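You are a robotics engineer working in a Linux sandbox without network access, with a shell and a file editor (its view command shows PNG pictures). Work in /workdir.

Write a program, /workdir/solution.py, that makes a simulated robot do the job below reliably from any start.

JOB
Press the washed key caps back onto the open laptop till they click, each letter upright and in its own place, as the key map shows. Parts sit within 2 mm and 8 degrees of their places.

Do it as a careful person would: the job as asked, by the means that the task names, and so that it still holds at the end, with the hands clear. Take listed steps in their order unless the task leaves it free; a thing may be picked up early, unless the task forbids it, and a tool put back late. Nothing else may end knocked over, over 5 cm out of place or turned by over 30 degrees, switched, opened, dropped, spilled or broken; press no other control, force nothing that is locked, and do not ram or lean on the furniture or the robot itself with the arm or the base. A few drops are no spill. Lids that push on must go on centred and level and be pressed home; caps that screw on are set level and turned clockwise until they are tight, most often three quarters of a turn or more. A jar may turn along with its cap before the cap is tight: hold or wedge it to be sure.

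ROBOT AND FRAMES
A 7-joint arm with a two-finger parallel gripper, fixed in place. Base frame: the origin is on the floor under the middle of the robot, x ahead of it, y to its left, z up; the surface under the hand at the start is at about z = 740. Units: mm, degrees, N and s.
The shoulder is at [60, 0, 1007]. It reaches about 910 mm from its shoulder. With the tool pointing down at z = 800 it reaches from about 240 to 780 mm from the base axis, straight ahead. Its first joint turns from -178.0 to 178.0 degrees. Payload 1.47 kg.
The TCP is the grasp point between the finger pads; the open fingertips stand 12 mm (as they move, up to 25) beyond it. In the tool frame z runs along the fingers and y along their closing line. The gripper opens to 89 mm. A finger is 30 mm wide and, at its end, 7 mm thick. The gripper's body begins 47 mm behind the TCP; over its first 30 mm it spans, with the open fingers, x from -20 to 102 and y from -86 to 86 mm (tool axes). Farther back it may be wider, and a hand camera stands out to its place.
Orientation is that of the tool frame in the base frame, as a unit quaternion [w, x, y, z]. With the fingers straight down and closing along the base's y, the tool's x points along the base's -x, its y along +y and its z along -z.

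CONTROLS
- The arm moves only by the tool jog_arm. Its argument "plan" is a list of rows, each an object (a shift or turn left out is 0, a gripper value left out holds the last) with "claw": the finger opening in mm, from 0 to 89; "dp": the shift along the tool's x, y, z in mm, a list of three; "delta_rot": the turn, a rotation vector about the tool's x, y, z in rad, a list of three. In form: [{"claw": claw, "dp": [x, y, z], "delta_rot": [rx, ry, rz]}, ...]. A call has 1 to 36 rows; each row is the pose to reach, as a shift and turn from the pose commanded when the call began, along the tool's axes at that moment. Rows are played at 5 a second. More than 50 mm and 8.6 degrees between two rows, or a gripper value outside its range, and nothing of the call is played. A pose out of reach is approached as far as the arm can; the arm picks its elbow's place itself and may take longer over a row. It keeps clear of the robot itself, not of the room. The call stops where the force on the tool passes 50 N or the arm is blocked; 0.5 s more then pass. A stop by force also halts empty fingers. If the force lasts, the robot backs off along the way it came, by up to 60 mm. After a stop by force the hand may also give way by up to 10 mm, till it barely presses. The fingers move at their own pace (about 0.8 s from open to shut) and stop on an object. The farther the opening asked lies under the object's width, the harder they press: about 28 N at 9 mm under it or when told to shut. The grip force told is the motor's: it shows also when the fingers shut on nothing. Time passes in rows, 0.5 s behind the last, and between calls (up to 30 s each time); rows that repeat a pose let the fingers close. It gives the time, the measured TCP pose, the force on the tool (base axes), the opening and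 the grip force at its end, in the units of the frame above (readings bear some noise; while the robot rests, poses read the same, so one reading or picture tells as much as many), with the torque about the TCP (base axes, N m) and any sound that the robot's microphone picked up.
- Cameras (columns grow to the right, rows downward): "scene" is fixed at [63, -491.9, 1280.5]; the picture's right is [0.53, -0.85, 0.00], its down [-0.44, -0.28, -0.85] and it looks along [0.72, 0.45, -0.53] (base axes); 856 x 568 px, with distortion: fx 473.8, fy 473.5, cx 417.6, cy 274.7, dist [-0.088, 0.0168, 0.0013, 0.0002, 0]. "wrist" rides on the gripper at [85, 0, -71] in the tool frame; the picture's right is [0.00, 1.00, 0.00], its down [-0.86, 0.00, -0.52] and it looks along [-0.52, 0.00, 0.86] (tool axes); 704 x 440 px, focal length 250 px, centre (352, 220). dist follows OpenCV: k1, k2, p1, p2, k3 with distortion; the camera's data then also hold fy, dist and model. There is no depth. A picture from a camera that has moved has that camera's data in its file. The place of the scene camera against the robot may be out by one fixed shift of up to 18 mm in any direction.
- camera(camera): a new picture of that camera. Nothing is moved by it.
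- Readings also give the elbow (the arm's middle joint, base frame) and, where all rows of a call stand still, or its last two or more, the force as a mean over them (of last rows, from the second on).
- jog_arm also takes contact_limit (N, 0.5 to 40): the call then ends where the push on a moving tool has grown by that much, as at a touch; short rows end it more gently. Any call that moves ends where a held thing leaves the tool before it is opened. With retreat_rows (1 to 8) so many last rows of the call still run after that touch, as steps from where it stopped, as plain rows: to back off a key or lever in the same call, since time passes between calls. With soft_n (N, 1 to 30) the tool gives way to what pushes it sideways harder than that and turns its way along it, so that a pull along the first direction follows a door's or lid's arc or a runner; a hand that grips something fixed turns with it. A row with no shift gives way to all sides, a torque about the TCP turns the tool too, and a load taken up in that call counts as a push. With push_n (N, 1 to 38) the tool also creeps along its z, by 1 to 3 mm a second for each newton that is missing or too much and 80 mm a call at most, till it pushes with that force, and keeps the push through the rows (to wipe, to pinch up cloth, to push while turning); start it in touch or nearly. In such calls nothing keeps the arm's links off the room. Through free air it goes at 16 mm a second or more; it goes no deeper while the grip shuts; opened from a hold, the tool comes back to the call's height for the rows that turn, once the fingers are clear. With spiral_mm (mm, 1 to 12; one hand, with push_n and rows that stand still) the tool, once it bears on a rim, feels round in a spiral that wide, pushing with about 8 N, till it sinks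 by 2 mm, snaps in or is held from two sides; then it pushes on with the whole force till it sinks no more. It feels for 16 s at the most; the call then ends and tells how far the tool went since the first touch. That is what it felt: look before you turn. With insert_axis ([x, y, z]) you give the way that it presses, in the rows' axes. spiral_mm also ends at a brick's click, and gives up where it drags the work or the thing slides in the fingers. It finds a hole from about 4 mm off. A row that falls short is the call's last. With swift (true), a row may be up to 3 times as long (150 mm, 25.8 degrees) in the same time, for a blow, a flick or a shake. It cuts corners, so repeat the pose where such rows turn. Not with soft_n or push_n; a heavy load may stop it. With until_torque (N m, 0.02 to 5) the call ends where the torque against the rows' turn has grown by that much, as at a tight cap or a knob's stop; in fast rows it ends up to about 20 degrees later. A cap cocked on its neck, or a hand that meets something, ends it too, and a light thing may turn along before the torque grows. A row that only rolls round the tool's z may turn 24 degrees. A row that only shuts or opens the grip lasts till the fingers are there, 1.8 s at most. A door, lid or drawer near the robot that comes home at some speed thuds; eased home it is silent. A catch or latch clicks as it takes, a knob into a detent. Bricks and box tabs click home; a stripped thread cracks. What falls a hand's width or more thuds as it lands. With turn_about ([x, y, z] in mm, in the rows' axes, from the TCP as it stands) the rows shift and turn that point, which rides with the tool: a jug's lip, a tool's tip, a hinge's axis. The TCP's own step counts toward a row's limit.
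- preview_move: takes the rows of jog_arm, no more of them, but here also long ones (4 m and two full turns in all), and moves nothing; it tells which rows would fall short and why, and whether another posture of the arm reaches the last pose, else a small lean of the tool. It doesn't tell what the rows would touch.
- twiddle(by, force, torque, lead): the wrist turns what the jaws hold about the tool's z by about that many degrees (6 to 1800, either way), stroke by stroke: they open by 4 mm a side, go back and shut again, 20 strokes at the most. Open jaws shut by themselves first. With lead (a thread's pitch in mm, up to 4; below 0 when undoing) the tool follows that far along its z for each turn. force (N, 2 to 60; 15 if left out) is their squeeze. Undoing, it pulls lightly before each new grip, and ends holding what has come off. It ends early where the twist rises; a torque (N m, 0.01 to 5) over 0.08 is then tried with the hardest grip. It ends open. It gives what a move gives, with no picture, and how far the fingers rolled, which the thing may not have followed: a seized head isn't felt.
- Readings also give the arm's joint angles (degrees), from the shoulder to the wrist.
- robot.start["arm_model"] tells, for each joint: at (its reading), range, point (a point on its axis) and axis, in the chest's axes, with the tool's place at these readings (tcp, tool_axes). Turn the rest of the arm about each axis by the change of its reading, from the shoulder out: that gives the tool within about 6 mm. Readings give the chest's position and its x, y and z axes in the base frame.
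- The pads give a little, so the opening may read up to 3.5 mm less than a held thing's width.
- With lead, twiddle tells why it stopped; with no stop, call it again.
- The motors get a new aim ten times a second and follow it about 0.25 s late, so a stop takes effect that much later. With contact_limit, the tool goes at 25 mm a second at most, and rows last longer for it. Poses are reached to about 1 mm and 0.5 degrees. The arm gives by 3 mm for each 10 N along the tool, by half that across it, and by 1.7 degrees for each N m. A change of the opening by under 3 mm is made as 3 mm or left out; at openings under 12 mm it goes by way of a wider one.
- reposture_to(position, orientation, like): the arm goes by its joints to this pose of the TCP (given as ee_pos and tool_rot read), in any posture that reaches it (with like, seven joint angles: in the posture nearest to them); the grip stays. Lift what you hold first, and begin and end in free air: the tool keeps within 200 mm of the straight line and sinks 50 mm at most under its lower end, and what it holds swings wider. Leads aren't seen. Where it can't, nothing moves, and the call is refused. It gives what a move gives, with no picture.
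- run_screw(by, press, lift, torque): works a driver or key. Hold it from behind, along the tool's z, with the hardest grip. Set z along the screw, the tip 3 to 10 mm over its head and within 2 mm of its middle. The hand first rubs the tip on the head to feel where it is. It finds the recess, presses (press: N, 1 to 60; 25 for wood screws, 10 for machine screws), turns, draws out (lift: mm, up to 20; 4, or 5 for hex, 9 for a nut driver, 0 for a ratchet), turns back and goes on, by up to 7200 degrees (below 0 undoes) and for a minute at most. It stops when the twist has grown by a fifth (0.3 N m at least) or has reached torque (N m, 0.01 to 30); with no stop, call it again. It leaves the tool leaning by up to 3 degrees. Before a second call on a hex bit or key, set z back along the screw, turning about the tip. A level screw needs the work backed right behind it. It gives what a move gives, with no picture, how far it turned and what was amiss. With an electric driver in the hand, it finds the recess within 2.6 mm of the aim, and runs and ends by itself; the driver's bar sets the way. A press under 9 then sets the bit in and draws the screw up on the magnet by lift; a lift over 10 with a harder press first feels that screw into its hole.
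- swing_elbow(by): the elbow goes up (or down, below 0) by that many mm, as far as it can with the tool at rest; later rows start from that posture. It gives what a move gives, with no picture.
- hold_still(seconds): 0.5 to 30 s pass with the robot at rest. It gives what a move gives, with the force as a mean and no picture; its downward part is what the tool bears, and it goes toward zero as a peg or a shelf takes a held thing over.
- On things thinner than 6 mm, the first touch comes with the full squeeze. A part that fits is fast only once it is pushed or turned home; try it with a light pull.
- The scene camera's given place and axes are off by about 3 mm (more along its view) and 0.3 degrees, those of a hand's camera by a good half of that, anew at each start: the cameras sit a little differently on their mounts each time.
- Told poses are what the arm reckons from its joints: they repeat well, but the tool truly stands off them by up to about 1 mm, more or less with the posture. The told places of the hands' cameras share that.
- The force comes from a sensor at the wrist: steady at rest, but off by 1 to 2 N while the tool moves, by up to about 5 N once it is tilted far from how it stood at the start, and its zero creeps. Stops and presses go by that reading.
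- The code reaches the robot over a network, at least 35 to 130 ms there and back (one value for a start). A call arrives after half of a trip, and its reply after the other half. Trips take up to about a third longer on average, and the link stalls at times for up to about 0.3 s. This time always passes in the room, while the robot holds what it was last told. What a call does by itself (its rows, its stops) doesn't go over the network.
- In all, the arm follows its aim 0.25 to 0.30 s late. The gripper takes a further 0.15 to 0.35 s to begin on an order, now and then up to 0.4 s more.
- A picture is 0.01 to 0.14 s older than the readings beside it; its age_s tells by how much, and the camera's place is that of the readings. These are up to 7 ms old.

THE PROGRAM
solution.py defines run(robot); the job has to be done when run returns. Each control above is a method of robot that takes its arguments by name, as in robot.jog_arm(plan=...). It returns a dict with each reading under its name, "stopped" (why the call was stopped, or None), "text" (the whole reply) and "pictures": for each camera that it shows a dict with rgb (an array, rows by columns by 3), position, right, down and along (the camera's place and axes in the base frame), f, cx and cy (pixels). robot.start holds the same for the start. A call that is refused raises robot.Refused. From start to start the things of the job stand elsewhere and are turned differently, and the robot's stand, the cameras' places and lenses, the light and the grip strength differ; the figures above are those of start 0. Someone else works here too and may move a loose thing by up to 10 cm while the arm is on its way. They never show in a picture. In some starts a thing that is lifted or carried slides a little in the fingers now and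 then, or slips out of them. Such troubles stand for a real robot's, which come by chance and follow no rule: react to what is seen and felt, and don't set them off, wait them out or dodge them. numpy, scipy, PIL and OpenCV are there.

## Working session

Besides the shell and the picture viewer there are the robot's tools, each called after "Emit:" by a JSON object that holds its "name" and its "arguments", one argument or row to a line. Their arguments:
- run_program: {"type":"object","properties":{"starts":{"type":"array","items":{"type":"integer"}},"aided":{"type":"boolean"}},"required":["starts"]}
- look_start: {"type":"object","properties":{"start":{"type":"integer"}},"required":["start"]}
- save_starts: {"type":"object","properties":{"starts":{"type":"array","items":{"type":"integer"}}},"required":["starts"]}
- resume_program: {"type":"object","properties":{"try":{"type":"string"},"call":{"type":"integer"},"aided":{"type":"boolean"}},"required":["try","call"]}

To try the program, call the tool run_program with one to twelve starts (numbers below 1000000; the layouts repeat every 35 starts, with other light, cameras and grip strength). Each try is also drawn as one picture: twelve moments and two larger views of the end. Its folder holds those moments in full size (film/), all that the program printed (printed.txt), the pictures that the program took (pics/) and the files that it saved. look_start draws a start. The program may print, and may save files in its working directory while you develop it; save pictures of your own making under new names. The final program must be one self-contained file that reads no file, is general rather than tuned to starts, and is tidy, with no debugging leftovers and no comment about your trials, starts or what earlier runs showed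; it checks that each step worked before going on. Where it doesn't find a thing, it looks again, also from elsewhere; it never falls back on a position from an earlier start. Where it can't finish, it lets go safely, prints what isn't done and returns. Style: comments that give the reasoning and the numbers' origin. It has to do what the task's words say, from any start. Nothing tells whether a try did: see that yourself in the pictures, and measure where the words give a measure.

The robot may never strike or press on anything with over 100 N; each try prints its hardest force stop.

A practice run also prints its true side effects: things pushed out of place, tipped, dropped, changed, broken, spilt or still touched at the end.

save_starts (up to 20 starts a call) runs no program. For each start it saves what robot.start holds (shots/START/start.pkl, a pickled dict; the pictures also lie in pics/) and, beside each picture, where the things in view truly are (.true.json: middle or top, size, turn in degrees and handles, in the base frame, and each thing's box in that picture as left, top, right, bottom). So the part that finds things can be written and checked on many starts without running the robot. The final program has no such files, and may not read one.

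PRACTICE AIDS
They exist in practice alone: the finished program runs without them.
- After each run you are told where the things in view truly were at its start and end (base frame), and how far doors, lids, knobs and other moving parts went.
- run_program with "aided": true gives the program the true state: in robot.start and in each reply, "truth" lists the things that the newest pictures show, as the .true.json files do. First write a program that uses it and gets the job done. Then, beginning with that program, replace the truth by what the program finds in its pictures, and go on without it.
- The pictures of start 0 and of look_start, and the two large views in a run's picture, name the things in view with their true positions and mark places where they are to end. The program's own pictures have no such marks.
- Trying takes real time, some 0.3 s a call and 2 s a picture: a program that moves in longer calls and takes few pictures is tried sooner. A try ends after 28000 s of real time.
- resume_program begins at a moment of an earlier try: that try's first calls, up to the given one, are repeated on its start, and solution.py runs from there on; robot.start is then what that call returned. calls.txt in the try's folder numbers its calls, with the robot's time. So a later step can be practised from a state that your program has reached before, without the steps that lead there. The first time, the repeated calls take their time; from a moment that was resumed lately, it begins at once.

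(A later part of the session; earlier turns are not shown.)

```bash
cd /workdir; sed -n 400,900p dev/core.py
```

```text
    return max(fits, key=lambda fit: fit[0])


def is_mat(grey, red):
    """The green mat is told by its colour, as its shadows are as dark as a cap."""
    return red < -0.2 * (grey + 10)


def is_cap_coloured(view, frame):
    """White on black, unlike a corner of the board on the mat or a peg in its shadow."""
    grey, red = (view.flatten(image, frame, 6, 2.0) for image in (view.grey, view.red))
    blank, ink = np.percentile(grey, (30, 97))
    return blank < 0.65 * ink and is_mat(grey, red).mean() < 0.15


def dark_outlines(view, centre, half, darkness):
    """Rectangles round the cap-sized dark patches, on the plane through centre.

    darkness(points) is the share of its surroundings' brightness below which a point counts as
    dark."""
    frame, scale = Frame(centre, 0.0), 2.0
    grey, red = (view.flatten(image, frame, half, scale) for image in (view.grey, view.red))
    grey[is_mat(grey, red)] = 255.0
    points = plane_points(frame, half, scale)
    around = cv2.morphologyEx(grey, cv2.MORPH_CLOSE, np.ones((61, 61)))
    dark = (grey < darkness(points) * around).astype(np.uint8)
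    for step, size in ((cv2.MORPH_CLOSE, 5), (cv2.MORPH_OPEN, 7)):      # fill legends, drop thin shadows
        dark = cv2.morphologyEx(dark, step, cv2.getStructuringElement(cv2.MORPH_ELLIPSE, (size, size)))
    for contour in cv2.findContours(dark, cv2.RETR_EXTERNAL, cv2.CHAIN_APPROX_SIMPLE)[0]:
        outline = points[contour[:, 0, 1], contour[:, 0, 0]]
        middle, size, yaw = cv2.minAreaRect(outline[:, :2].astype(np.float32))
        if min(size) > 4 and 12 < max(size) < 30 and view.sees(outline).all():
            yield Frame(np.r_[middle, centre[2]], yaw), np.array(size) + 1 / scale


def triangulate(views, points):
    """The point nearest to the rays from the views through the points, and how far they miss it."""
    rays = [(p - v.position) / np.linalg.norm(p - v.position) for v, p in zip(views, points)]
    across = [np.eye(3) - np.outer(r, r) for r in rays]
    point = np.linalg.solve(sum(across), sum(a @ v.position for a, v in zip(across, views)))
    return point, max(np.linalg.norm(a @ (point - v.position)) for a, v in zip(across, views))


# --------------------------------------------------------------------------------------- arm

class Arm:
    """The robot, moved by absolute poses. pose is the one commanded last."""

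    def __init__(self, robot):
        self.robot = robot
        self.reading = start = robot.start
        self.shoulder = (np.array(start["chest position"])
                         + np.array(start["arm_model"]["point"][0]) @ np.array(start["chest axes"]))
        camera = (start["pictures"]["wrist"]["position"] - np.array(start["ee_pos"])) @ tool_axes(start)
        self.mount = np.r_[camera, np.zeros(3)]
        self.clicks = 0
        self.adopt_reading()

    def adopt_reading(self):
        """Take the measured pose as the commanded one, as the robot does after a stop."""
        self.axes, tcp = tool_axes(self.reading), np.array(self.reading["ee_pos"], float)
        yaw = math.degrees(math.atan2(-self.axes[0, 1], self.axes[1, 1]))
        joints = self.reading["joint angles"]
        wound = self.bearing(tcp) - 180 - joints[6]
        self.pose = Pose(tcp, wound + wrap(yaw - wound), math.degrees(math.asin(-self.axes[2, 0])))

    @property
    def measured(self):
        return self.pose._replace(tcp=np.array(self.reading["ee_pos"], float))

    @property
    def width(self):
        return self.reading["width"]

    def bearing(self, point):
        x, y, _ = point - self.shoulder
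        return math.degrees(math.atan2(y, x))

    def posture(self, pose):
        """What a pose asks of the arm with its elbow up: the share of its full stretch, the bend
        of its wrist and the roll of its last joint."""
        axes = pose.axes
        wrist = flange = pose.at([0, 0, -FLANGE]) - self.shoulder
        for _ in range(3):      # the wrist's offset follows the forearm's direction, so iterate
            reach = np.linalg.norm(wrist)
            cosine = (reach ** 2 + FOREARM ** 2 - UPPER_ARM ** 2) / (2 * reach * FOREARM)
            slope = math.asin(wrist[2] / reach) - math.acos(min(1.0, cosine)) - FOREARM_KINK
            forearm = np.r_[math.cos(slope) * wrist[:2] / np.hypot(*wrist[:2]), math.sin(slope)] @ axes
            wrist = flange - WRIST_OFFSET * axes[:, :2] @ forearm[:2] / np.hypot(*forearm[:2])
        wound = self.bearing(pose.tcp) - 180 - pose.yaw
        roll = wound + wrap(math.degrees(math.atan2(-forearm[1], forearm[0])) - wound)
        return np.linalg.norm(wrist) / (UPPER_ARM + FOREARM), math.degrees(math.acos(forearm[2])), roll

    def can_reach(self, pose):
        """Short of full stretch, of a straight wrist (where it flips) and of the roll's end,
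        which a swing of the elbow puts off a little."""
        stretch, bend, roll = self.posture(pose)
        return stretch < 0.982 and bend > 17 and abs(roll) < 195

    def effort(self, begin, pose):
        """Degrees to turn, plus a price for coming near the limits of can_reach."""
        stretch, bend, roll = self.posture(pose)
        return (abs(pose.yaw - begin.yaw) + 4 * max(0.0, abs(roll) - 150) + 10 * max(0.0, 28 - bend)
                + 8000 * max(0.0, stretch - 0.955))

    def steps(self, route, step, angle):
        poses, last = [], self.pose
        for goal in route:
            count = max(1, math.ceil(np.linalg.norm(goal.tcp - last.tcp) / step),
                        math.ceil(math.hypot(goal.yaw - last.yaw, goal.lean - last.lean) / angle))
            poses += [last.toward(goal, (i + 1) / count) for i in range(count)]
            last = goal
        return poses

    def rows(self, poses):
        """Rows of a plan; the rotation vectors run on past half a turn instead of wrapping."""
        rows, last = [], np.zeros(3)
        for pose in poses:
            vector = Rotation.from_matrix(self.axes.T @ pose.axes).as_rotvec()
            full_turn = 2 * math.pi * vector / max(np.linalg.norm(vector), 1e-9)
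            last = min((vector + n * full_turn for n in (0, -1, 1)), key=lambda v: np.linalg.norm(v - last))
            rows.append({"dp": ((pose.tcp - self.pose.tcp) @ self.axes).tolist(), "delta_rot": last.tolist()})
        return rows

    def can_follow(self, route):
        try:
            text = self.robot.preview_move(plan=self.rows(self.steps(route, 1000.0, 60.0)))["text"]
        except self.robot.Refused as refusal:  # DBG
            DBG("PREVIEW refused", refusal); return False  # DBG
        except self.robot.Refused:
            return False
        if "fall short" in text: DBG("PREVIEW", text[:200], [(p.tcp.round(), round(p.yaw), p.lean) for p in [self.pose] + list(route)], self.reading["joint angles"])  # DBG
        return "fall short" not in text

    def note(self, reading):
        self.reading = reading
        self.clicks += any(word in str(reading.get("heard", "")) for word in ("snap", "click"))

    def move(self, *route, step=45.0, claw=None, linger=0, touch=None):
        """Go through the poses, step mm and 8 degrees to a row; linger rows repeat the last.

        With touch (N), tells whether something was touched on the way."""
        poses = self.steps(route, step, 8.0)
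        poses += poses[-1:] * linger
        for first in range(0, len(poses), 36):
            part, begin = poses[first:first + 36], self.pose
            plan = [row | ({} if claw is None else {"claw": claw}) for row in self.rows(part)]
            self.note(self.robot.jog_arm(plan=plan, **({"contact_limit": touch} if touch else {})))
            stopped = self.reading["stopped"]
            if stopped and touch and "as was asked" in stopped:
                way = part[-1].tcp - begin.tcp
                self.pose = begin.toward(part[-1], (self.measured.tcp - begin.tcp) @ way / (way @ way))
                self.axes = self.pose.axes
                return True
            if stopped or "out of reach" in self.reading["text"]:
                self.adopt_reading()
                raise Trouble((stopped or "a pose was out of reach").split(";")[0])
            self.pose, self.axes = part[-1], part[-1].axes
        return False

    def rise(self, by, step=6.0):
        self.move(self.pose.shifted(by * UP), step=step)

    def sink(self, by, touch, step=1.0):
        return self.move(self.pose.shifted(-by * UP), step=step, touch=touch, linger=1)

    def aim(self, goal, tolerance=0.5):
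        """Go to a goal nearby, then take out what the arm misses it by."""
        self.move(goal.shifted(self.pose.tcp - self.measured.tcp), step=4.0, linger=1)
        for _ in range(2):
            miss = goal.tcp - self.measured.tcp
            if np.linalg.norm(miss) < tolerance:
                break
            self.move(self.pose.shifted(miss), linger=1)

    def grip(self, opening):
        self.move(self.pose, claw=opening, linger=2)

    def raise_elbow(self):
        """The elbow drifts sideways as the tool turns; posture() reckons with it up."""
        if abs(self.reading["joint angles"][2]) > 35:
            self.note(self.robot.swing_elbow(by=250))

    def look(self):
        """A picture taken at rest, so that its age does not matter."""
        self.note(self.robot.hold_still(seconds=0.5))
        shot = self.robot.camera(camera="wrist")
        self.n = getattr(self, "n", 0) + 1; DBG("look", self.n, round(self.reading["clock"])); __import__("pickle").dump((shot["pictures"]["wrist"], {k: v for k, v in self.reading.items() if k != "pictures"} | {"truth": shot.get("truth")}, self.mount.copy()), open(f"v{self.n}.pkl", "wb"))  # DBG
        return View(shot["pictures"]["wrist"], self.reading, self.mount)


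# ------------------------------------------------------------------------------------- bench

class Cap(NamedTuple):
    """A cap that is still to be fitted. Without a letter, size is its outline from above."""
    letter: str
    score: float
    top: Frame
    size: tuple = (CAP, CAP)

    @property
    def block(self):
        return Block(self.top, (self.size[0] / 2, self.size[1] / 2))

    @property
    def middle(self):
        return self.top.origin - CAP_HEIGHT / 2 * UP


class Bench:
    """What is known of the things on the bench, and how to move the hand among them."""

    def __init__(self, arm):
        self.arm = arm
        self.laptop = self.board = None
        self.caps = []
        self.done = set()

    @property
    def missing(self):
        return [letter for letter in LETTERS if letter not in self.done]

    def level(self, height):
        return self.laptop.origin[2] + height

    def seat(self, letter, height=0.0):
        return self.laptop.moved(SEATS[letter] + height * UP)

    def laptop_block(self, part):
        return Block(self.laptop.moved(part[0]), part[1])

    def blocks(self):
        """Mat, laptop, board and pegs."""
        return [Block(self.laptop.moved(MAT * UP), (np.inf, np.inf)),
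                self.laptop_block(DECK_BLOCK), self.laptop_block(KEYS_BLOCK),
                Block(self.board.moved(-PEG_HEIGHT * UP), HALF_BOARD),
                *(Block(self.board.moved(peg), (HALF_PEG, HALF_PEG)) for peg in PEGS)]

    def is_on_peg(self, top):
        return (min(level_distance(top, peg) for peg in self.board.at(PEGS)) < 4
                and abs(top[2] - self.level(PEG_TOP + CAP_OVER_PEG)) < 3.5)

    def is_on_palm_rest(self, top):
        """Well inside the deck, and a hand's turning circle away from the keys."""
        x, y, _ = self.laptop.local(top)
        return -150 < x < -92 and -45 < y < 42

    def is_clear(self, pose, opening):
        """Whether the hand stays off the screen and the key map, and its body off all else."""
        half = 42 + opening / 2
        body = [(20, half, -47), (-20, half, -47), (40, half, -90), (-40, half, -90),
                (85, 30, -55), (107, 30, -75), (-60, 30, -88)]      # last: camera, box on the back
        tips = [(side * HALF_FINGER, opening / 2 + 10, TIP) for side in (-1, 1)]
        outline = [(x, share * y, z) for x, y, z in body + tips for share in (-1, -0.5, 0, 0.5, 1)]
        x, y, z = self.laptop.local(pose.at(outline)).T
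        in_screen = (y < 56) & (y > -260) & (x > 36) & (z < np.minimum((x - HINGE) * SCREEN_SLOPE, SCREEN_TOP) + 14)
        in_map = (x > 222 + 0.35 * z) & (z < 260)       # it stands behind the laptop, leaning back
        too_low = z < np.where(y < 200, KEY_TOP + 4, 17)    # beyond the board, a tray stands to 13
        return not ((in_screen | in_map).any() or too_low[:5 * len(body)].any())

    def can_take(self, pose, opening=OPEN):
        return self.arm.can_reach(pose) and self.is_clear(pose, opening)

    def route(self, begin, goal, opening=OPEN, height=TRAVEL):
        """Up to height, across, and down to goal; upright or away from the screen if need be."""
        def raised(pose):
            return pose.with_edge_at(max(pose.low_edge[2], self.level(height)))

        def drawn_back(pose):
            beyond = max(0.0, self.laptop.local(pose.low_edge)[0] + 20)
            return pose.shifted(-beyond * turn(self.laptop.yaw)[:, 0])

        def upright(pose):
            return pose_for(low_edge_for(0.0), pose.low_edge, pose.yaw, 0.0)

        first, last = raised(begin), raised(goal)
        near = drawn_back(first), drawn_back(last)
        for between in ([], [upright(first), upright(last)], near, [near[0], *map(upright, near), near[1]]):
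            stops = [first, *between, last]
            if all(self.can_take(a.toward(b, share), opening) for a, b in zip(stops, stops[1:])
                   for share in np.linspace(0.1, 0.9, 9) if a.differs(b)):
                return [p for p, before in zip(stops, [begin] + stops)
                        if p.differs(before) and p.differs(goal)] + [goal]
        raise NoWay("no clear way leads there")

    def go_to_any(self, choices, opening, linger=0, height=TRAVEL):
        """Go to the best of the (cost, pose) choices that can be reached; tells its index."""
        arm = self.arm
        arm.raise_elbow()
        ways = [(cost + arm.effort(arm.pose, pose), index, pose) for index, (cost, plain) in enumerate(choices)
                for pose in windings(plain) if self.can_take(pose, opening)]
        for _, index, pose in sorted(ways, key=lambda way: way[0])[:30]:
            with contextlib.suppress(NoWay):
                route = self.route(arm.pose, pose, max(opening, arm.width), height)
                if arm.can_follow(route):
                    arm.move(*route, claw=opening, linger=linger)
                    return index
        raise NoWay("no posture reaches the place")

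    def look_down_on(self, point, yaws, height):
        """A view of point from that high up and as nearly from above as the arm can manage.

        The point comes to lie 15 degrees off the tool's axis, well before the fingertips. Leaning
        back by 20 degrees then puts the camera straight over it."""
        choices = []
        for yaw, lean, back in itertools.product(yaws, (-20.0, -10.0, 0.0, 10.0), range(0, 181, 30)):
            over = Frame(point + height * UP, self.arm.bearing(point)).at([-back, 0, 0])
            eye = Frame(over, yaw).at([-height * math.tan(math.radians(15 + lean)), 0, 0])
            pose = pose_for(self.arm.mount[:3], eye, yaw, lean)
            if pose.low_edge[2] > self.level(TRAVEL):
                choices.append((5 * (lean + 20) + 4 * back, pose))
        self.go_to_any(choices, WIDE)
        return self.arm.look()

    def look_at_seats(self, sides, height):
        return self.look_down_on(self.laptop.at(MIDDLE), [self.laptop.yaw + side for side in sides], height)


# ------------------------------------------------------------------------------------ finding

class Finder:
    """Finds the laptop, the board and the caps, and enters them in the bench."""

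    def __init__(self, bench):
        self.bench, self.arm = bench, bench.arm

    # ---- the laptop

    def overviews(self):
        """The start's picture, then pictures from high up with the arm swung to either side."""
        arm = self.arm
        yield View(arm.robot.start["pictures"]["wrist"], arm.robot.start, arm.mount)
        for bearing in (0.0, -25.0, -50.0, 25.0):
            arm.rise(max(0.0, TABLE + 300 - arm.pose.tcp[2]), step=45.0)
            arm.move(Pose(Frame(arm.shoulder * [1, 1, 0], bearing).at([400, 0, TABLE + 330]), bearing - 180, 0.0))
            yield arm.look()

    def marks(self, view, laptop, reach):
        """(place on the laptop, place seen) of each seat's cross, or of its cap's legend."""
        found = []
        for letter, seat in SEATS.items():
            if letter in self.bench.done:
                seat = seat + KEY_TOP * UP
                score, frame = match_letter(view, letter, laptop.moved(seat), reach)
            else:
                score, frame = match_cross(view, laptop.moved(seat), reach)
            if score > 0.78:
                found.append((seat, frame.origin))
        return found

    def fit_laptop(self, first, sightings, height_error):
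        """The laptop's frame and the camera's mount that best explain the (view, marks) pairs.

        Each error is divided by what it may be: 0.15 px for a mark, 2 mm and 0.17 degrees for the
        mount, 0.2 mm for the arm's pose in each view."""
        told = self.arm.mount
        pixels = [view.project(np.array([seen for _, seen in marks])) for view, marks in sightings]

        def errors(p):
            laptop, misses = first.moved(p[:3], p[3]), []
            for (view, marks), seen, offset in zip(sightings, pixels, p[10:].reshape(-1, 3)):
                view.remount(told + p[4:10])
                misses.append((view.project(laptop.at([seat for seat, _ in marks]) + offset) - seen).ravel() / 0.15)
            return np.concatenate(misses + [p[2:3] / height_error, p[4:7] / 2.0, p[7:10] / 0.003, p[10:] / 0.2])

        p = least_squares(errors, np.zeros(10 + 3 * len(sightings)), loss="soft_l1", x_scale="jac").x
        DBG("fit", np.round(p[:10], 3).tolist())
        for view, _ in sightings:
            view.remount(told)
        return first.moved(p[:3], p[3]), told + p[4:10]

    def guess_laptop(self, view, reach):
        """Frames that the laptop may have in this view: by its crosses, then by each fitted cap."""
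        laptop = self.bench.laptop
        _, middle = match(view, view.red, [CROSSES_PICTURE], 1.0, laptop.moved(MIDDLE), reach,
                          np.arange(-30.0, 31, 1.5))
        yield middle.moved(-MIDDLE)
        for spot in glyph_spots(view, laptop.at(MIDDLE + KEY_TOP * UP), reach + 50) if self.bench.done else ():
            score, letter, frame = read_cap(view, spot)
            if score > READABLE and letter in self.bench.done:
                yield frame._replace(yaw=wrap(frame.yaw)).moved(-SEATS[letter] - KEY_TOP * UP)

    def measure_laptop(self, reach, height_error):
        """The laptop's frame from a view of its seats, taken from another side if need be."""
        for sides in ((90, 180, 270), (90,), (270,), (180,)):
            with contextlib.suppress(NoWay):
                view = self.bench.look_at_seats(sides, 175.0)
                for laptop in self.guess_laptop(view, reach):
                    for needed in (5, 10):      # the first fit brings the farther marks within reach
                        marks = self.marks(view, laptop, 5)
                        DBG("marks", len(marks))
                        if len(marks) < needed:
                            break
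                        laptop, _ = self.fit_laptop(laptop, [(view, marks)], height_error)
                    else:
                        return laptop
        raise Trouble("the seats are not to be seen")

    def feel_height(self):
        """Pictures give heights to a millimetre or two, too rough for a 6 mm cap; a touch does better."""
        arm, bench = self.arm, self.bench
        spot = bench.laptop.at(PALM_SPOTS[0])
        bench.go_to_any([(0, pose_for(low_edge_for(0.0), spot + 10 * UP, bench.laptop.yaw + side, 0.0))
                         for side in (90, 180, 270)], CAP, linger=3)
        if not arm.sink(20, touch=2.0, step=0.7):
            raise Trouble("the palm rest is not where the pictures put it")
        arm.move(arm.pose.shifted(-1.0 * UP), linger=1)     # the hand gives way after a stop
        DBG("touch error", arm.measured.low_edge[2] - spot[2], arm.reading["wrist_force"])
        bench.laptop = bench.laptop.moved((arm.measured.low_edge[2] - spot[2]) * UP)
        arm.rise(25, step=12.0)

    def calibrate_camera(self):
        """Views from opposite sides tell an error of the mount from one of the laptop's place."""
        arm, bench, sightings = self.arm, self.bench, []
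        for side in (270, 180, 90) if arm.posture(arm.pose)[2] < 0 else (90, 180, 270):
            with contextlib.suppress(NoWay):
                view = bench.look_at_seats([side], 135.0)
                marks = self.marks(view, bench.laptop, 6)
                if len(marks) >= 8:
                    sightings.append((view, marks))
        DBG("seen", [len(m) for _, m in sightings])
        if len(sightings) < 2:
            raise Trouble("too few seats were seen to measure the keyboard")
        bench.laptop, arm.mount = self.fit_laptop(bench.laptop, sightings, 0.1)
        DBG(bench.laptop)

    def find_laptop(self):
        arm, bench = self.arm, self.bench
        for view in self.overviews():
            ahead = Frame(np.r_[view.tcp[:2], TABLE - MAT], arm.bearing(view.tcp)).moved([150, 0, 0])
            score, middle = match(view, view.grey, [KEYBOARD_PICTURE], COARSE, ahead, 650, np.arange(-90.0, 90, 4))
            DBG("keyboard", score, middle)
            if score < 0.45:
                continue
            # The pattern is nearly the same both ways round; the laptop faces the robot.
            away = arm.bearing(middle.origin)
            bench.laptop = Frame(middle.origin, away + wrap(2 * (middle.yaw - away)) / 2).moved(-MIDDLE)
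            try:
                bench.laptop = self.measure_laptop(30, 20.0)
                self.feel_height()
                self.calibrate_camera()
                return
            except Trouble as trouble:
                print(f"Looking again for the laptop: {trouble}.")
        raise Trouble("the laptop's bare seats were not found")

    def follow_laptop(self):
        """Take up the laptop's new place if someone has moved it."""
        now = self.measure_laptop(120, 0.1)
        DBG("follow", self.bench.laptop.local(now.origin).round(2), round(now.yaw - self.bench.laptop.yaw, 2))
        if max(level_distance(now.at(s), self.bench.laptop.at(s)) for s in SEATS.values()) > 1.5:
            self.bench.laptop = now

    def laptop_in(self, view):
        """The laptop's frame as this view has it, which cancels the arm's error in this posture."""
        laptop = self.bench.laptop
        shifts = [seen - laptop.at(seat) for seat, seen in self.marks(view, laptop, 3)]
        DBG("shift", len(shifts), np.median(shifts, 0).round(2) if shifts else None)
        if len(shifts) < 2:
            raise Trouble("the keyboard is not where it was")
        return Frame(laptop.origin + np.median(shifts, 0), laptop.yaw)

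    def shows_on_seat(self, view, letters, height):
        """Those of the letters that the view shows upright on their seats, within 2 mm and 8 degrees."""
        laptop, seated = self.laptop_in(view), []
        for letter in letters:
            seat = laptop.moved(SEATS[letter] + height * UP)
            score, cap = match_letter(view, letter, seat, 4, np.arange(-12.0, 13, 4))
            DBG("seated", letter, round(score, 3), seat.local(cap.origin).round(2), round(cap.yaw - seat.yaw, 1))
            if score > 0.75 and level_distance(cap.origin, seat.origin) < 1.9 and abs(cap.yaw - seat.yaw) < 8:
                seated.append(letter)
        return seated

    # ---- the board

    def find_board(self):
        """Look where it was last, then round the laptop, till a view holds all its corners."""
        bench, laptop = self.bench, self.bench.laptop
        corners = [(x * HALF_BOARD[0], y * HALF_BOARD[1], 0) for x in (-1, 1) for y in (-1, 1)]
        places = [laptop.moved([x, y, PEG_TOP]) for x, y in BOARD_STATIONS]
        for place in [bench.board] + places if bench.board else places:
            with contextlib.suppress(NoWay):
                for _ in range(3):
                    view = bench.look_down_on(place.origin, [place.yaw + 90, place.yaw + 270], 240.0)
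                    plate = Frame(place.origin - PEG_HEIGHT * UP, laptop.yaw)
                    score, plate = match(view, view.white, [BOARD_PICTURES[COARSE]], COARSE, plate, 130,
                                         np.arange(-90.0, 90, 4))
                    if score < 0.5:
                        break
                    score, plate = match(view, view.white, [BOARD_PICTURES[1.0]], 1.0, plate, 8, np.arange(-4.0, 5))
                    place = plate.moved(PEG_HEIGHT * UP)
                    DBG("board", round(score, 2), place.origin.round(1), round(place.yaw, 1), view.sees(plate.at(corners)))
                    if score > 0.62 and view.sees(plate.at(corners)).all():
                        bench.board = place
                        return
        raise Trouble("the drying board was not found")

    # ---- the caps

    def may_be_cap(self, top):
        """Whether a loose cap's top can be there: on something near, and not one of the keys."""
```

```bash
cd /workdir; sed -n 900,1400p dev/core.py
```

```text
        """Whether a loose cap's top can be there: on something near, and not one of the keys."""
        bench = self.bench
        blocks = bench.blocks()
        x, y, z = bench.laptop.local(top)
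        if x > HINGE and -260 < y < 56:
            return False
        if bench.laptop_block(KEYS_BLOCK).covers(top, -4) and z < KEY_TOP + 3:
            return z > -1 and any(level_distance(top, bench.seat(k).origin) < 8 for k in bench.missing)
        return (any(block.covers(top, 120) for block in blocks[1:])
                and height_under(top, blocks, -CAP / 2) - 1 < top[2] < height_under(top, blocks, CAP) + CAP + 1)

    def read_caps(self, first, second, centre):
        """The caps whose legends first shows, their heights measured with second."""
        bench = self.bench
        for spot in glyph_spots(first, centre, 110):
            score, letter, frame = read_cap(first, spot)
            if score < READABLE or letter in bench.done or not is_cap_coloured(first, frame):
                continue
            again, other = max((match_letter(second, letter, Frame(first.along_ray(frame.origin, z), frame.yaw), 2)
                                for z in bench.level(np.arange(MAT + 2, 14, 4))), key=lambda fit: fit[0])
            top, miss = triangulate([first, second], [frame.origin, other.origin])
            DBG("  read", letter, round(score, 3), round(again, 3), round(miss, 2), bench.laptop.local(top).round(1), self.may_be_cap(top))
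            if again > READABLE - 0.05 and miss < 1.0 and self.may_be_cap(top):
                # Where the cap's height is known, that is better than the two views' measure.
                if bench.is_on_peg(top):
                    top = first.along_ray(frame.origin, bench.level(PEG_TOP + CAP_OVER_PEG))
                elif bench.is_on_palm_rest(top) and top[2] < bench.level(DECK + CAP_HEIGHT + 4):
                    top = first.along_ray(frame.origin, bench.level(DECK + CAP_HEIGHT))
                yield Cap(letter, score, Frame(top, frame.yaw))

    def darkness(self, view, points):
        """How dark a cap is against white or the mat, and against the grey deck. Zero hides what
        is dark but known: the laptop's sides and keys, and the caps already read."""
        def hides(block, depth, margin):
            heights = block.top.origin[2] - np.linspace(0, depth, 3)
            return np.any([block.covers(view.along_ray(points, z), margin) for z in heights], axis=0)

        bench = self.bench
        deck = bench.laptop_block(DECK_BLOCK)
        share = np.where(hides(deck, 0, -2), 0.8, np.where(hides(deck, DECK - MAT, 1), 0.0, 0.55))
        share[hides(bench.laptop_block(KEYS_BLOCK), KEY_TOP - DECK, 2.5)] = 0.0
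        for cap in bench.caps:
            if cap.letter:
                share[hides(cap.block, CAP_HEIGHT, 1.5)] = 0.0
        return share

    def blank_caps(self, views, centre):
        """The caps that show no legend: face down, on edge or steeply tilted."""
        outlines = [list(dark_outlines(view, centre, 110, functools.partial(self.darkness, view))) for view in views]
        eye = views[0].position
        for (frame, size), (other, _) in itertools.product(*outlines):
            middle, miss = triangulate(views, [frame.origin, other.origin])
            top = middle + CAP_HEIGHT / 2 * UP
            if miss < 1.5 and self.may_be_cap(top):
                top[2] = max(top[2], height_under(top, self.bench.blocks(), -3) + CAP_HEIGHT)
                nearness = (eye[2] - middle[2]) / (eye[2] - centre[2])
                # The score lies under any legend's; the view most nearly from above wins.
                score = 0.5 - level_distance(eye, middle) / 1000
                DBG("  blank", self.bench.laptop.local(top).round(1), (size * nearness).round(1), round(frame.yaw), round(miss, 2))
                yield Cap("", score, Frame(top, frame.yaw), tuple(size * nearness))

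    def enter(self, cap):
        """Keep the best sighting of each letter and of each place."""
        def is_same(other):
            return (cap.letter and other.letter == cap.letter) or np.linalg.norm(other.middle - cap.middle) < 8

        if all(cap.score > other.score for other in self.bench.caps if is_same(other)):
            self.bench.caps = [other for other in self.bench.caps if not is_same(other)] + [cap]

    def survey(self, station):
        """Enter the caps round a frame, from two views 55 mm apart in one posture."""
        arm, bench = self.arm, self.bench
        one = bench.look_down_on(station.origin, [station.yaw + 90, station.yaw + 270], 160.0)
        arm.move(arm.pose.shifted(-55 * turn(bench.laptop.yaw)[:, 0]))      # away from the screen
        self.take_in(one, arm.look(), station.origin)

    def take_in(self, one, two, centre):
        for cap in [*self.read_caps(one, two, centre), *self.read_caps(two, one, centre)]:
            self.enter(cap)
        for cap in list(self.blank_caps((one, two), centre)):
            self.enter(cap)

    def search(self, lead=None):
        """List the caps afresh: at lead and on the board, then farther afield till none lacks."""
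        bench = self.bench
        bench.caps = []
        self.find_board()
        likely = [] if lead is None else [Frame(np.r_[lead[:2], bench.level(PEG_TOP)], bench.laptop.yaw)]
        likely += [bench.board.moved([x, 0, 0]) for x in (-50, 50)]
        farther = [bench.laptop.moved([x, y, PEG_TOP]) for x, y in CAP_STATIONS]
        farther += [bench.board.moved([x, y, 0]) for x, y in ((-50, 80), (50, 80), (-150, 0), (150, 0))]
        for count, station in enumerate(likely + farther):
            found = [cap for cap in bench.caps if cap.letter or count >= len(likely)]
            if len(found) >= len(bench.missing):
                break
            with contextlib.suppress(NoWay):
                self.survey(station)
        DBG("CAPS", [(c.letter, round(c.score, 2), c.top.origin.round().tolist()) for c in bench.caps if not (c.letter and bench.is_on_peg(c.top.origin))], len(bench.caps), len(bench.missing))

    def look_closer(self, cap):
        """The cap as it shows from straight above."""
        bench = self.bench
        self.survey(Frame(np.r_[cap.middle[:2], bench.level(PEG_TOP)], bench.laptop.yaw))
        near = [other for other in bench.caps if level_distance(other.middle, cap.middle) < 12]
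        if not near:
            raise Trouble("no cap is there after all")
        cap = min(near, key=lambda other: level_distance(other.middle, cap.middle))
        bench.caps = [other for other in bench.caps if other is not cap]
        return cap


# ---------------------------------------------------------------------------------------- job

class Grasp(NamedTuple):
    """Poses with a cap between the fingers on its peg and over its seat, and where its top is
    in the tool frame."""
    pick: Pose
    place: Pose
    hold: np.ndarray


class Job:
    def __init__(self, robot):
        self.arm = Arm(robot)
        self.bench = Bench(self.arm)
        self.finder = Finder(self.bench)
        self.failed_at = []
        self.dice = np.random.default_rng(0)

    def failures(self, cap):
        return sum(level_distance(cap.middle, place) < 10 for place in self.failed_at)

    # ---- taking and leaving

    def close_on(self, goal, height):
        """Lower the open fingers from height to goal, shut them and lift the cap a little.

        Tells the pose in which they shut."""
        arm = self.arm
        arm.aim(goal.with_edge_at(height), tolerance=0.8)
        if arm.sink(arm.measured.tcp[2] - goal.tcp[2], touch=4.0, step=2.0):
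            DBG("met", arm.measured.tcp[2] - goal.tcp[2])
            if arm.measured.tcp[2] > goal.tcp[2] + 2.0:
                raise Trouble("the fingers met something beside the cap")
            arm.move(arm.pose.shifted(0.7 * UP), linger=1)
        arm.grip(PINCH)
        shut = arm.measured
        DBG("grip", arm.width, arm.reading["gripper_force"], (shut.tcp - goal.tcp).round(1), arm.reading["wrist_force"])
        arm.rise(8, step=3.0)
        if not self.holds_cap():
            raise Trouble("the fingers did not get the cap")
        return shut

    def holds_cap(self):
        """Something between the pads, as wide as a cap or its diagonal."""
        return PINCH + 1.5 < self.arm.width < 24 and self.arm.reading["gripper_force"] > 5

    def set_down(self, most):
        """Lower the held cap till it or a finger touches, and leave it there."""
        arm = self.arm
        touched = arm.sink(most, touch=2.0)
        DBG("set down", touched, self.bench.laptop.local(arm.measured.low_edge).round(1))
        arm.grip(max(OPEN, arm.width + 5))
        arm.rise(12, step=4.0)
        if not touched:
            raise Trouble("nothing was under the cap")

    def let_go(self):
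        """After a trouble: leave whatever is held on what lies under it, and get the hand clear."""
        with contextlib.suppress(Trouble):
            if self.holds_cap():
                self.set_down(self.arm.pose.low_edge[2] - self.bench.level(MAT - 3))
            elif self.arm.width > PINCH + 1.5 and self.arm.reading["gripper_force"] > 5:
                self.arm.grip(min(WIDE, self.arm.width + 5))
        with contextlib.suppress(Trouble):
            self.arm.rise(max(0.0, self.bench.level(TRAVEL) - self.arm.pose.low_edge[2]), step=15.0)

    # ---- from the peg to the seat

    def carry_route(self, begin, top, place):
        """The way of a cap whose top is at top, with the hand at begin.

        It leaves the board along a lane between the pegs, where a cap that slips lands flat on
        the plate, and is turned upright before it comes to its row's bare seats."""
        bench = self.bench
        stops = [begin.with_edge_at(bench.level(CARRY))]
        if bench.is_on_peg(top):
            (x, y, _), (to_x, to_y, _) = bench.board.local(top), bench.board.local(place.low_edge)
            side = np.sign(to_y)
            lane = x + ROW_GAP / 2 * np.sign(to_x - x if abs(x) < 1.5 * ROW_GAP else -x)
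            # The lane's entry is given twice, or the arm would cut that corner.
            path = [(lane, y), (lane, y), (lane, side * COLUMN_GAP)] if side * y < COLUMN_GAP / 2 else []
            path.append((lane if path else x, side * (HALF_BOARD[1] + 15)))
            poses = (stops[0].shifted((bench.board.at([*point, 0]) - top) * [1, 1, 0]) for point in path)
            stops += list(itertools.takewhile(bench.can_take, poses))
        before = place.shifted(30 * turn(bench.laptop.yaw)[:, 1])
        return stops + bench.route(stops[-1], before, height=CARRY) + [place]

    def plan_grasp(self, cap):
        """The easiest of the grasps by any two sides. Leaning stretches the arm's reach; the cap
        then sits near the fingers' low edge."""
        arm, bench, ways = self.arm, self.bench, []
        seat = bench.seat(cap.letter)
        for lean, side in itertools.product((0.0, 8.0, -8.0, 12.0, -12.0, 15.0, -15.0), (0, 90, 180, 270)):
            hold = np.array([(HALF_FINGER - CAP / 2) * np.sign(lean), 0, TIP - GRIP_DEPTH])
            pick = pose_for(hold, cap.top.origin, cap.top.yaw + side, lean)
            place = pose_for(hold, seat.origin, seat.yaw + side, lean).with_edge_at(bench.level(CARRY))
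            others = [other.block for other in bench.caps] + bench.blocks()
            fingers = pick.at(finger_points(OPEN))
            crowded = (height_under(fingers, others, 1.0) > fingers[:, 2] + 1.5).any()
            for a, b in itertools.product(*(filter(bench.can_take, windings(p)) for p in (pick, place))):
                cost = 12 * abs(lean) + 1000 * crowded + 0.5 * arm.effort(arm.pose, a) + arm.effort(a, b)
                ways.append((cost + self.dice.uniform(0, 200 * self.failures(cap)), Grasp(a, b, hold)))
        for _, grasp in sorted(ways, key=lambda way: way[0])[:20]:
            with contextlib.suppress(NoWay):
                if arm.can_follow(bench.route(arm.pose, grasp.pick)
                                  + self.carry_route(grasp.pick, cap.top.origin, grasp.place)):
                    return grasp
        raise NoWay("no grasp reaches both the cap and its seat")

    def pick(self, cap):
        """Read the cap once more from just above, as it may have been moved, and take it."""
        arm, top = self.arm, cap.top
        arm.raise_elbow()
        grasp = self.plan_grasp(cap)
        DBG("grasp", cap.letter, round(grasp.pick.yaw), round(grasp.place.yaw), grasp.pick.lean)
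        arm.move(*self.bench.route(arm.pose, grasp.pick.with_edge_at(top.origin[2] + 8), max(OPEN, arm.width)),
                 claw=OPEN)
        view = arm.look()
        fits = {letter: match_letter(view, letter, top, 5, np.arange(-8.0, 9, 4)) for letter in LETTERS}
        score, seen = fits[cap.letter]
        DBG("hover", round(score, 3), "rival", round(max(f[0] for k, f in fits.items() if k != cap.letter), 3), top.local(seen.origin).round(2), round(seen.yaw - top.yaw, 1), arm.reading["joint angles"])
        if score < max(0.65, max(fit[0] for fit in fits.values()) - 0.02) or level_distance(seen.origin, top.origin) > 4:
            raise Trouble("the cap is not where it was")
        shut = self.close_on(grasp.pick.shifted(seen.origin - top.origin), top.origin[2] + 2)
        return grasp._replace(hold=(seen.origin - shut.tcp) @ shut.axes * [1, 0, 1])     # the fingers centre it

    def place(self, cap, grasp):
        """Carry the cap over its seat, see both in one picture, and lay it on."""
        arm, bench = self.arm, self.bench
        arm.move(*self.carry_route(arm.pose, cap.top.origin, grasp.place), step=25.0)
        view = arm.look()
        expected = Frame(arm.measured.at(grasp.hold), bench.laptop.yaw)
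        score, seen = match_letter(view, cap.letter, expected, 5, np.arange(-8.0, 9, 4))
        DBG("held", round(score, 3), ((seen.origin - expected.origin) @ arm.axes).round(2), round(seen.yaw - expected.yaw, 1), arm.width, arm.reading["joint angles"])
        if score < 0.65 or not self.holds_cap():
            raise Trouble("the cap does not sit in the fingers as it did")
        # The camera looks at 45 degrees, so a slide down the fingers shows like one across them;
        # taking half of what shows is wrong by half of either.
        centre = (seen.origin + expected.origin) / 2
        goal = arm.measured.shifted((self.finder.laptop_in(view).at(SEATS[cap.letter]) - centre) * [1, 1, 0])
        floor = bench.level(KEY_TOP + 0.8)      # the fingers stay off the neighbouring keys
        arm.aim(goal.with_edge_at(floor + 3.5))
        touched = arm.sink(arm.measured.low_edge[2] - floor, touch=3.0)
        DBG("set", touched, (arm.measured.tcp - goal.with_edge_at(floor).tcp).round(2), arm.reading["wrist_force"])
        arm.grip(LET_GO)
        arm.rise(12)

    def press(self, letter, clicks):
        """Press the cap that lies on its seat till the count of clicks passes clicks.

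        The shut fingers are wider than a key; leaned, only their low edge comes down."""
        arm, bench = self.arm, self.bench
        over = bench.seat(letter, LOOSE_TOP + 11).origin
        bench.go_to_any([(0, pose_for(low_edge_for(lean), over, arm.pose.yaw + by, lean))
                         for lean in (15.0, -15.0) for by in (0, 30, -30, 60, -60, 90, -90)],
                        0.0, linger=1, height=CARRY)
        if arm.move(arm.pose.shifted(over - arm.measured.low_edge - 9 * UP), step=3.0, touch=4.0):
            raise Trouble("something lies over the seat")
        above = arm.pose
        for force in (9.0, 16.0, 26.0):     # push fits take 6 to 30 N; no more than needed
            arm.move(above.shifted(-(6 + force) * UP), step=0.9, touch=force)
            height = bench.laptop.local(arm.measured.low_edge)[2]
            DBG("press", force, arm.clicks - clicks, bench.seat(letter).local(arm.measured.low_edge).round(2), arm.reading["wrist_force"], arm.reading.get("heard"))
            arm.move(above)
            # Shut fingertips are 0.8 mm shorter than TIP, so a cap that is home stops them lower
            # than KEY_TOP, and one that rests on something else higher than LOOSE_TOP.
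            if arm.clicks > clicks or height > LOOSE_TOP:
                break
        if arm.clicks == clicks and height > KEY_TOP - 0.3:
            raise Trouble("the cap did not click")
        bench.done.add(letter)

    def fit(self, cap):
        grasp = self.pick(cap)
        clicks = self.arm.clicks
        self.place(cap, grasp)
        if not self.finder.shows_on_seat(self.arm.look(), [cap.letter], LOOSE_TOP):
            raise Trouble("the cap does not lie on its seat")
        self.press(cap.letter, clicks)

    # ---- caps that went astray

    def grips_for(self, cap, margin):
        """(cost, pose, opening) of the grips that fit between the things round a cap, margin mm off.

        The lanes between the pegs are narrower than a finger. A leaning hand gets a corner of its
        fingers into one; an upright hand can open wide and sweep the cap in between two pegs."""
        bench = self.bench
        blocks = [block for block in bench.blocks() + [other.block for other in bench.caps]
                  if block.covers(cap.middle, 50)]
        outline = cap.top.moved(-CAP_HEIGHT * UP).at(
            [(x * cap.size[0], y * cap.size[1], 0) for x, y in itertools.product((-0.5, 0, 0.5), repeat=2)])
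        flank = [(x, 0, z) for x in np.arange(-7.5, 8) for z in np.arange(-2.5, 3)]     # one to a mm2
        styles = [(lean, along, 0) for lean in (0.0, 15.0, -15.0, -30.0, -45.0) for along in range(-12, 13, 3)]
        styles += [(0.0, along, aside) for along in (-6, 0, 6) for aside in range(-14, 15, 2) if aside]
        yaws = [cap.top.yaw + by for by in range(0, 360, 15)]
        yaws += [thing.yaw + by for thing in (bench.board, bench.laptop) for by in range(0, 360, 90)]
        for yaw in yaws:
            frame = Frame(cap.middle, yaw)
            extent = np.ptp(frame.local(outline)[:, 1])
            askew = abs(wrap(4 * (yaw - cap.top.yaw))) / 4
            if extent < PINCH + 2:
                continue
            for (lean, along, aside), slack in itertools.product(styles, (2.0, 6.0)):
                sweep = outline + np.linspace(0, 1, 5)[:, None, None] * (frame.at([0, aside, 0]) - frame.origin)
                if aside and (height_under(sweep, blocks, 0.3) > sweep[..., 2] + 2).any():
                    continue
                opening = extent + 2 * (abs(aside) + slack)
                pose = pose_for(low_edge_for(lean), frame.at([along, aside, -4]), yaw, lean)
                fingers = pose.at(finger_points(opening))
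                pose = pose.shifted(max(0.0, (height_under(fingers, blocks, margin) - fingers[:, 2]).max() + 0.7) * UP)
                x, _, z = ((frame.at(flank) - pose.tcp) @ pose.axes).T
                area = np.sum((abs(x) < HALF_FINGER) & (z < TIP))
                if area >= 14:      # a finger's corner that is 4 mm down the cap's side holds it
                    cost = askew + 0.4 * abs(lean) + abs(aside) + 0.5 * abs(along) - min(area, 45) - 2 * slack
                    yield 20 * cost, pose, opening

    def grab(self, cap):
        """Take a cap however it lies; tells where its middle is in the tool frame.

        The dice make another grip win where one has failed before."""
        bench = self.bench
        height = max(cap.top.origin[2] + 8, bench.level(KEY_TOP + 4))
        grips = [(cost + price + self.dice.uniform(0, 400 * self.failures(cap)), pose, opening)
                 for margin, price in ((2.0, 0), (0.8, 300)) for cost, pose, opening in self.grips_for(cap, margin)
                 if any(bench.can_take(p, opening) for p in windings(pose))]
        grips = sorted(grips, key=lambda grip: grip[0])[:60]
        if not grips:
            raise Trouble("the fingers have no room beside the cap")
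        widest = max(opening for _, _, opening in grips)
        cost, goal, opening = grips[bench.go_to_any([(c, pose.with_edge_at(height)) for c, pose, _ in grips], widest)]
        goal = goal._replace(yaw=self.arm.pose.yaw)
        DBG("GRAB", round(cost / 20), "askew", round(wrap(4 * (goal.yaw - cap.top.yaw)) / 4), "lean", goal.lean, "hold", ((cap.middle - goal.tcp) @ goal.axes).round(1), "opening", round(opening), "edge", bench.laptop.local(goal.low_edge).round(1))
        self.arm.grip(opening)
        shut = self.close_on(goal, height)
        return (cap.middle - shut.tcp) @ shut.axes * [1, 0, 1]

    def bring_out(self, cap):
        """Move a cap to the palm rest, where it lies flat and free on all sides."""
        arm, bench = self.arm, self.bench
        spot = max(bench.laptop.at(PALM_SPOTS),
                   key=lambda spot: min([40] + [level_distance(spot, other.middle) for other in bench.caps]))
        hold = self.grab(cap)
        bench.go_to_any([(0, pose_for(hold, spot, arm.pose.yaw + by, arm.pose.lean).with_edge_at(spot[2] + 14))
                         for by in range(0, 360, 30)], PINCH)
        self.set_down(18)
        return spot

    def plan_turning(self):
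        """A free peg, and the yaw at which the hand can swing over it."""
        arm, bench, ways = self.arm, self.bench, []
        for peg, side in itertools.product(bench.board.at(PEGS), (0, 90, 180, 270)):
            if all(level_distance(peg, cap.middle) > 30 for cap in bench.caps):
                for pose in windings(Pose(peg, bench.board.yaw + side, 0.0)):
                    swing = [pose_for(TURN_HOLD, peg + 2 * UP, pose.yaw, lean) for lean in np.linspace(*TURN_LEANS, 9)]
                    if all(map(bench.can_take, swing)):
                        ways.append((np.mean([arm.effort(arm.pose, p) for p in swing]), peg, swing))
        for _, peg, swing in sorted(ways, key=lambda way: way[0])[:12]:
            with contextlib.suppress(NoWay):
                if arm.can_follow(bench.route(arm.pose, swing[4]) + [swing[0], swing[-1]]):
                    return peg, swing[0].yaw
        raise NoWay("no free peg is in reach to turn the cap over on")

    def turn_over(self, cap):
        """Turn a cap that lies face down by two quarter turns, one that stands on edge by one.

        It is done on top of a peg: the fingers straddle it, so they can lean far without meeting
        the ground. The hand takes the cap leaning back, swings over and sets it down again."""
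        arm = self.arm
        peg, yaw = self.plan_turning()
        middles = [CAP / 2] if min(cap.size) < 11 else [CAP_HEIGHT / 2, CAP / 2]
        DBG("TURN", peg.round(), round(yaw), middles)
        hold = self.grab(cap)
        over = pose_for(hold, peg + (middles[0] + 7) * UP, yaw, arm.pose.lean)
        arm.move(*self.bench.route(arm.pose, over))
        arm.aim(over)
        self.set_down(11)
        for middle in middles:
            back, fore = (pose_for(TURN_HOLD, peg + 24 * UP, yaw, lean) for lean in TURN_LEANS)
            arm.move(pose_for(TURN_HOLD, peg + 24 * UP, yaw, arm.pose.lean), back)
            goal = pose_for(TURN_HOLD, peg + middle * UP, yaw, back.lean)
            self.close_on(goal, goal.low_edge[2] + 8)
            arm.move(back, fore)
            arm.aim(fore.shifted(-11 * UP))
            self.set_down(16)
        return peg

    # ---- the whole job

    def is_at_hand(self, cap):
        return bool(cap.letter) and self.bench.is_on_peg(cap.top.origin)

    def lies_on_own_seat(self, cap):
        bench = self.bench
        return (cap.letter and level_distance(cap.middle, bench.seat(cap.letter).origin) < 8
                and cap.top.origin[2] < bench.level(LOOSE_TOP + 2.5)
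                and self.finder.shows_on_seat(bench.look_at_seats((90, 180, 270), 135.0), [cap.letter], LOOSE_TOP))

    def advance(self, cap):
        """Do the next thing that a cap needs. Tells where it was left, unless that is its seat."""
        if not self.is_at_hand(cap):
            cap = self.finder.look_closer(cap)
        on_palm_rest = self.bench.is_on_palm_rest(cap.middle)
        DBG("ADVANCE", cap.letter, round(cap.score, 2), cap.top.origin.round(1), round(cap.top.yaw), np.round(cap.size, 1))
        if self.is_at_hand(cap) or (on_palm_rest and cap.letter):
            return self.fit(cap)
        if self.lies_on_own_seat(cap):
            return self.press(cap.letter, self.arm.clicks)
        return self.turn_over(cap) if on_palm_rest else self.bring_out(cap)

    def check(self):
        """Strike off the list any cap that no view of the keyboard shows in its place."""
        doubtful = set(self.bench.done)
        for sides in ((90, 180, 270), (90,), (270,)):
            if doubtful:
                doubtful -= set(self.finder.shows_on_seat(self.bench.look_at_seats(sides, 150.0), doubtful, KEY_TOP))
        self.bench.done -= doubtful

    def work(self):
        """Fit the caps, strays first, since a stray may lie where the fingers have to go.

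        Whenever a step fails or leaves a cap somewhere, the things are looked for afresh."""
        bench, finder = self.bench, self.finder
        finder.find_laptop()
        lead, checked, empty_searches = None, False, 0
        for step in range(MOST_STEPS):
            cap = None
            try:
                if not bench.missing:
                    self.check()
                    if not bench.missing:
                        return
                if lead is not None or not bench.caps:
                    if step:
                        finder.follow_laptop()
                    finder.search(lead)
                    empty_searches = 0 if bench.caps else empty_searches + 1
                if empty_searches == 2:
                    return
                if bench.caps:
                    cap = min(bench.caps, key=lambda cap: (self.failures(cap), self.is_at_hand(cap),
                                                           LETTERS.index(cap.letter) if cap.letter else -1))
                    bench.caps = [other for other in bench.caps if other is not cap]
                    lead = self.advance(cap)
            except Trouble as trouble:
                print(f"{'Cap ' + (cap.letter or 'without a legend') if cap else 'Looking'}: {trouble}.")
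                DBG("TROUBLE", trouble)
                self.failed_at += [cap.middle] if cap else []
                lead = self.arm.measured.low_edge
                self.let_go()


def run(robot):
    job = Job(robot)
    try:
        job.work()
    except (Trouble, robot.Refused) as trouble:
        print(f"Gave up: {trouble}.")
        if job.bench.laptop:
            job.let_go()
    missing = job.bench.missing
    print(f"Not done: {', '.join(missing)} not fitted." if missing else "All caps have clicked into their places.")
```

```bash
cd /workdir; cat dev/t9.py; cat dev/show.py; ls runs; ls runs/014_start19 | head -30; grep -n "SURVEY" runs/014_start19/log.txt | head -40; nproc
```

```text
import sys; sys.path.insert(0,'dev')
import pickle,numpy as np,cv2
from core import *
def load(run,i):
    p,r,m=pickle.load(open(f'runs/{run}/v{i}.pkl','rb')); return View(p,r,m),r
if __name__=='__main__':
    v,r=load('013_start19',54)
    for t in r['truth']:
        if 'cap' not in t['name']: print(t)
    ims=[]
    for z in (746.6,758.6):
        f=Frame(np.array([657.,50,z]),4.0)
        im=v.flatten(v.picture['rgb'],f,70,5.0)[...,::-1].copy()
        for k in range(0,700,50): cv2.line(im,(k,0),(k,8),(0,0,255)); cv2.line(im,(0,k),(8,k),(0,0,255))
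        ims.append(im)
    cv2.imwrite('out/show.png',np.hstack(ims))
import sys,pickle,cv2,numpy as np
run=sys.argv[1]; ids=sys.argv[2:]
ims=[]
for i in ids:
    p,r,m=pickle.load(open(f'runs/{run}/v{i}.pkl','rb')); im=p['rgb'][...,::-1].copy(); cv2.putText(im,str(i),(5,20),0,0.7,(0,255,255),2); ims.append(im)
if len(ims)%2 and len(ims)>1: ims.append(ims[0]*0)
out=ims[0] if len(ims)==1 else np.vstack([np.hstack(ims[i:i+2]) for i in range(0,len(ims),2)])
if len(ims)==1: out=cv2.resize(out,None,fx=2,fy=2,interpolation=cv2.INTER_CUBIC)
cv2.imwrite('out/show.png',out)
002_start1
004_start0
005_start0
006_start0
007_start0
008_start0
009_start0
010_start1
010_start2
010_start24
010_start3
011_start1
011_start2
011_start24
011_start3
011_start4
011_start5
011_start6
011_start7
012_start21
012_start6
012_start7
012_start8
013_start10
013_start11
013_start12
013_start13
013_start14
013_start15
013_start16
013_start17
013_start18
013_start19
013_start20
013_start9
014_start11
014_start13
014_start19
014_start9
015_start9
016_start9
017_start9
calls.txt
film
film.png
log.txt
pics
printed.txt
solution.py
state.pkl
v1.pkl
v10.pkl
v11.pkl
v12.pkl
v13.pkl
v14.pkl
v15.pkl
v16.pkl
v17.pkl
v18.pkl
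v19.pkl
v2.pkl
v20.pkl
v21.pkl
v22.pkl
v23.pkl
v24.pkl
v25.pkl
v26.pkl
v27.pkl
v28.pkl
v29.pkl
137:SURVEY
2
```

```bash
cd /workdir; cat dev/exp_drop.py; head -60 runs/014_start19/log.txt | cut -c1-220
```

```text
def run(robot):
    global CARRY
    CARRY = 8.0
    job = Job(robot); arm = job.arm
    job.find_laptop(); job.calibrate(); job.search()
    rng = np.random.default_rng(int(abs(job.laptop.origin[0]) * 10))
    for letter in "QAZWSXEDCRFVTGB":
        if letter not in job.caps or job.caps[letter][0] < 0.92: continue
        try:
            grasp = job.pick(letter)
            floor = job.laptop.origin[2] + KEY_TOP + 0.8
            poses = arm.steps(job.route(arm.pose, grasp.place.with_edge_at(floor + 5)), 20.0)
            k = int(rng.integers(0, max(1, int(len(poses) * 0.6))))
            poses = poses[:k + 6]
            plan = [arm.row(p) | ({"claw": 24.0} if i >= k else {}) for i, p in enumerate(poses)]
            arm.note(robot.jog_arm(plan=plan)); arm.adopt_reading()
            arm.move(arm.pose.shifted(25 * UP))
        except Trouble as t:
            DBG("TROUBLE", letter, t); arm.grip(OPEN); arm.move(arm.pose.shifted(25 * UP))
    DBG("SURVEY")
    for st in STATIONS:
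        job.survey(st)
    import pickle; pickle.dump((tuple(job.laptop), arm.mount), open("state.pkl", "wb"))
keyboard 0.6427257657051086 Frame(origin=array([ 611.83501397, -118.66413111,  760.6       ]), yaw=np.float64(-0.1526032468615593))
look 1 5
crosses 15
fit [-0.025, 0.056, 0.537, -0.036, -0.002, 0.0, 0.005, -0.0, -0.0, -0.0] 0.38
touch error 0.2633931696699392 [-0.3, 0.0, 2.8]
elbow [-33.9, 17.7, 26.3, 126.6, -12.7, 38.0, 91.4] [183.9, -55.0, 1272.0] [-0.3  0.2 -0.7]
look 2 18
look 3 22
elbow [-45.5, 18.0, 31.1, 128.9, -14.4, 26.6, -4.1] [173.1, -76.2, 1272.0] [-0.3  0.  -0. ]
look 4 27
seen [15, 15, 15]
fit [-0.859, -0.536, 0.003, 0.001, 0.187, 0.819, -0.035, 0.001, 0.001, 0.0] 0.47
Frame(origin=array([631.7134752 , -75.09453945, 761.40347723]), yaw=np.float64(0.02913664845833857))
elbow [-40.6, 40.8, 20.0, 90.0, 6.3, 59.6, -117.8] [245.0, -134.9, 1197.0] [-0.4 -0.4  0.3]
look 5 32
look 6 34
  read F 0.972 0.96 0.08 [ 25.2 144.6  -1.3] True
  read V 0.968 0.975 0.14 [ 27.3 106.7  -1. ] True
  read G 0.974 0.963 0.11 [ 22.8 182.7  -1.1] True
  read Z 0.973 0.964 0.13 [-52.8 101.6  -1. ] True
  read D 0.981 0.978 0.1 [-12.5 104.1  -1.1] True
  read E 0.963 0.968 0.06 [-15.  142.1  -1. ] True
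  read Q 0.972 0.971 0.09 [-17.1 180.1  -1.2] True
  read W 0.959 0.955 0.09 [-55.  139.6  -0.9] True
  read C 0.957 0.958 0.08 [-57.5 177.5  -0.5] True
  read B 0.891 0.527 0.25 [-133.9   47.   -10.6] False
  read B 0.887 0.89 0.0 [-70.9  80.2 -16.3] True
  read E 0.974 0.968 0.14 [-15.  142.1  -1. ] True
  read D 0.983 0.979 0.12 [-12.7 104.2  -0.9] True
  read W 0.965 0.965 0.06 [-54.9 139.7  -1.3] True
  read Q 0.978 0.971 0.11 [-17.3 180.1  -1. ] True
  read C 0.971 0.957 0.08 [-57.5 177.5  -0.5] True
cap F 0.972 [656.7  69.5 760.3] 92.5
cap V 0.968 [659.   31.6 760.3] -87.3
cap G 0.974 [654.4 107.6 760.3] 3.4
cap Z 0.973 [578.9  26.5 760.3] 3.1
cap D 0.983 [619.   29.  760.3] 2.4
cap E 0.974 [616.7  67.  760.3] 3.4
cap Q 0.978 [614.4 105.1 760.3] 3.4
cap W 0.965 [576.7  64.6 760.3] 3.0
cap C 0.971 [574.2 102.6 760.3] 92.8
cap B 0.887 [560.8   5.1 745.1] -1.0
look 7 41
look 8 44
  read E 0.983 0.969 0.15 [-1.530e+01  1.422e+02  1.000e-01] True
  read W 0.978 0.964 0.23 [-5.500e+01  1.397e+02  1.000e-01] True
  read F 0.885 0.957 0.18 [ 24.9 144.5  -0.5] True
  read G 0.979 0.969 0.22 [ 22.2 182.3  -0. ] True
  read Q 0.97 0.973 0.22 [-17.5 179.8   0. ] True
  read C 0.967 0.975 0.23 [-5.740e+01  1.774e+02 -1.000e-01] True
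  read F 0.96 0.884 0.14 [ 24.9 144.5  -0.5] True
  read Q 0.977 0.975 0.18 [-17.6 179.9  -0. ] True
  read C 0.977 0.972 0.19 [-57.4 177.4   0. ] True
  read B 0.886 0.581 0.53 [-56.1 135.3  11.4] False
cap E 0.983 [616.9  66.6 760.3] 4.0
cap W 0.978 [576.9  64.1 760.3] 3.4
cap G 0.979 [654.6 107.1 760.3] 3.7
cap C 0.977 [574.4 102.1 760.3] 94.3
look 9 50
look 10 52
```

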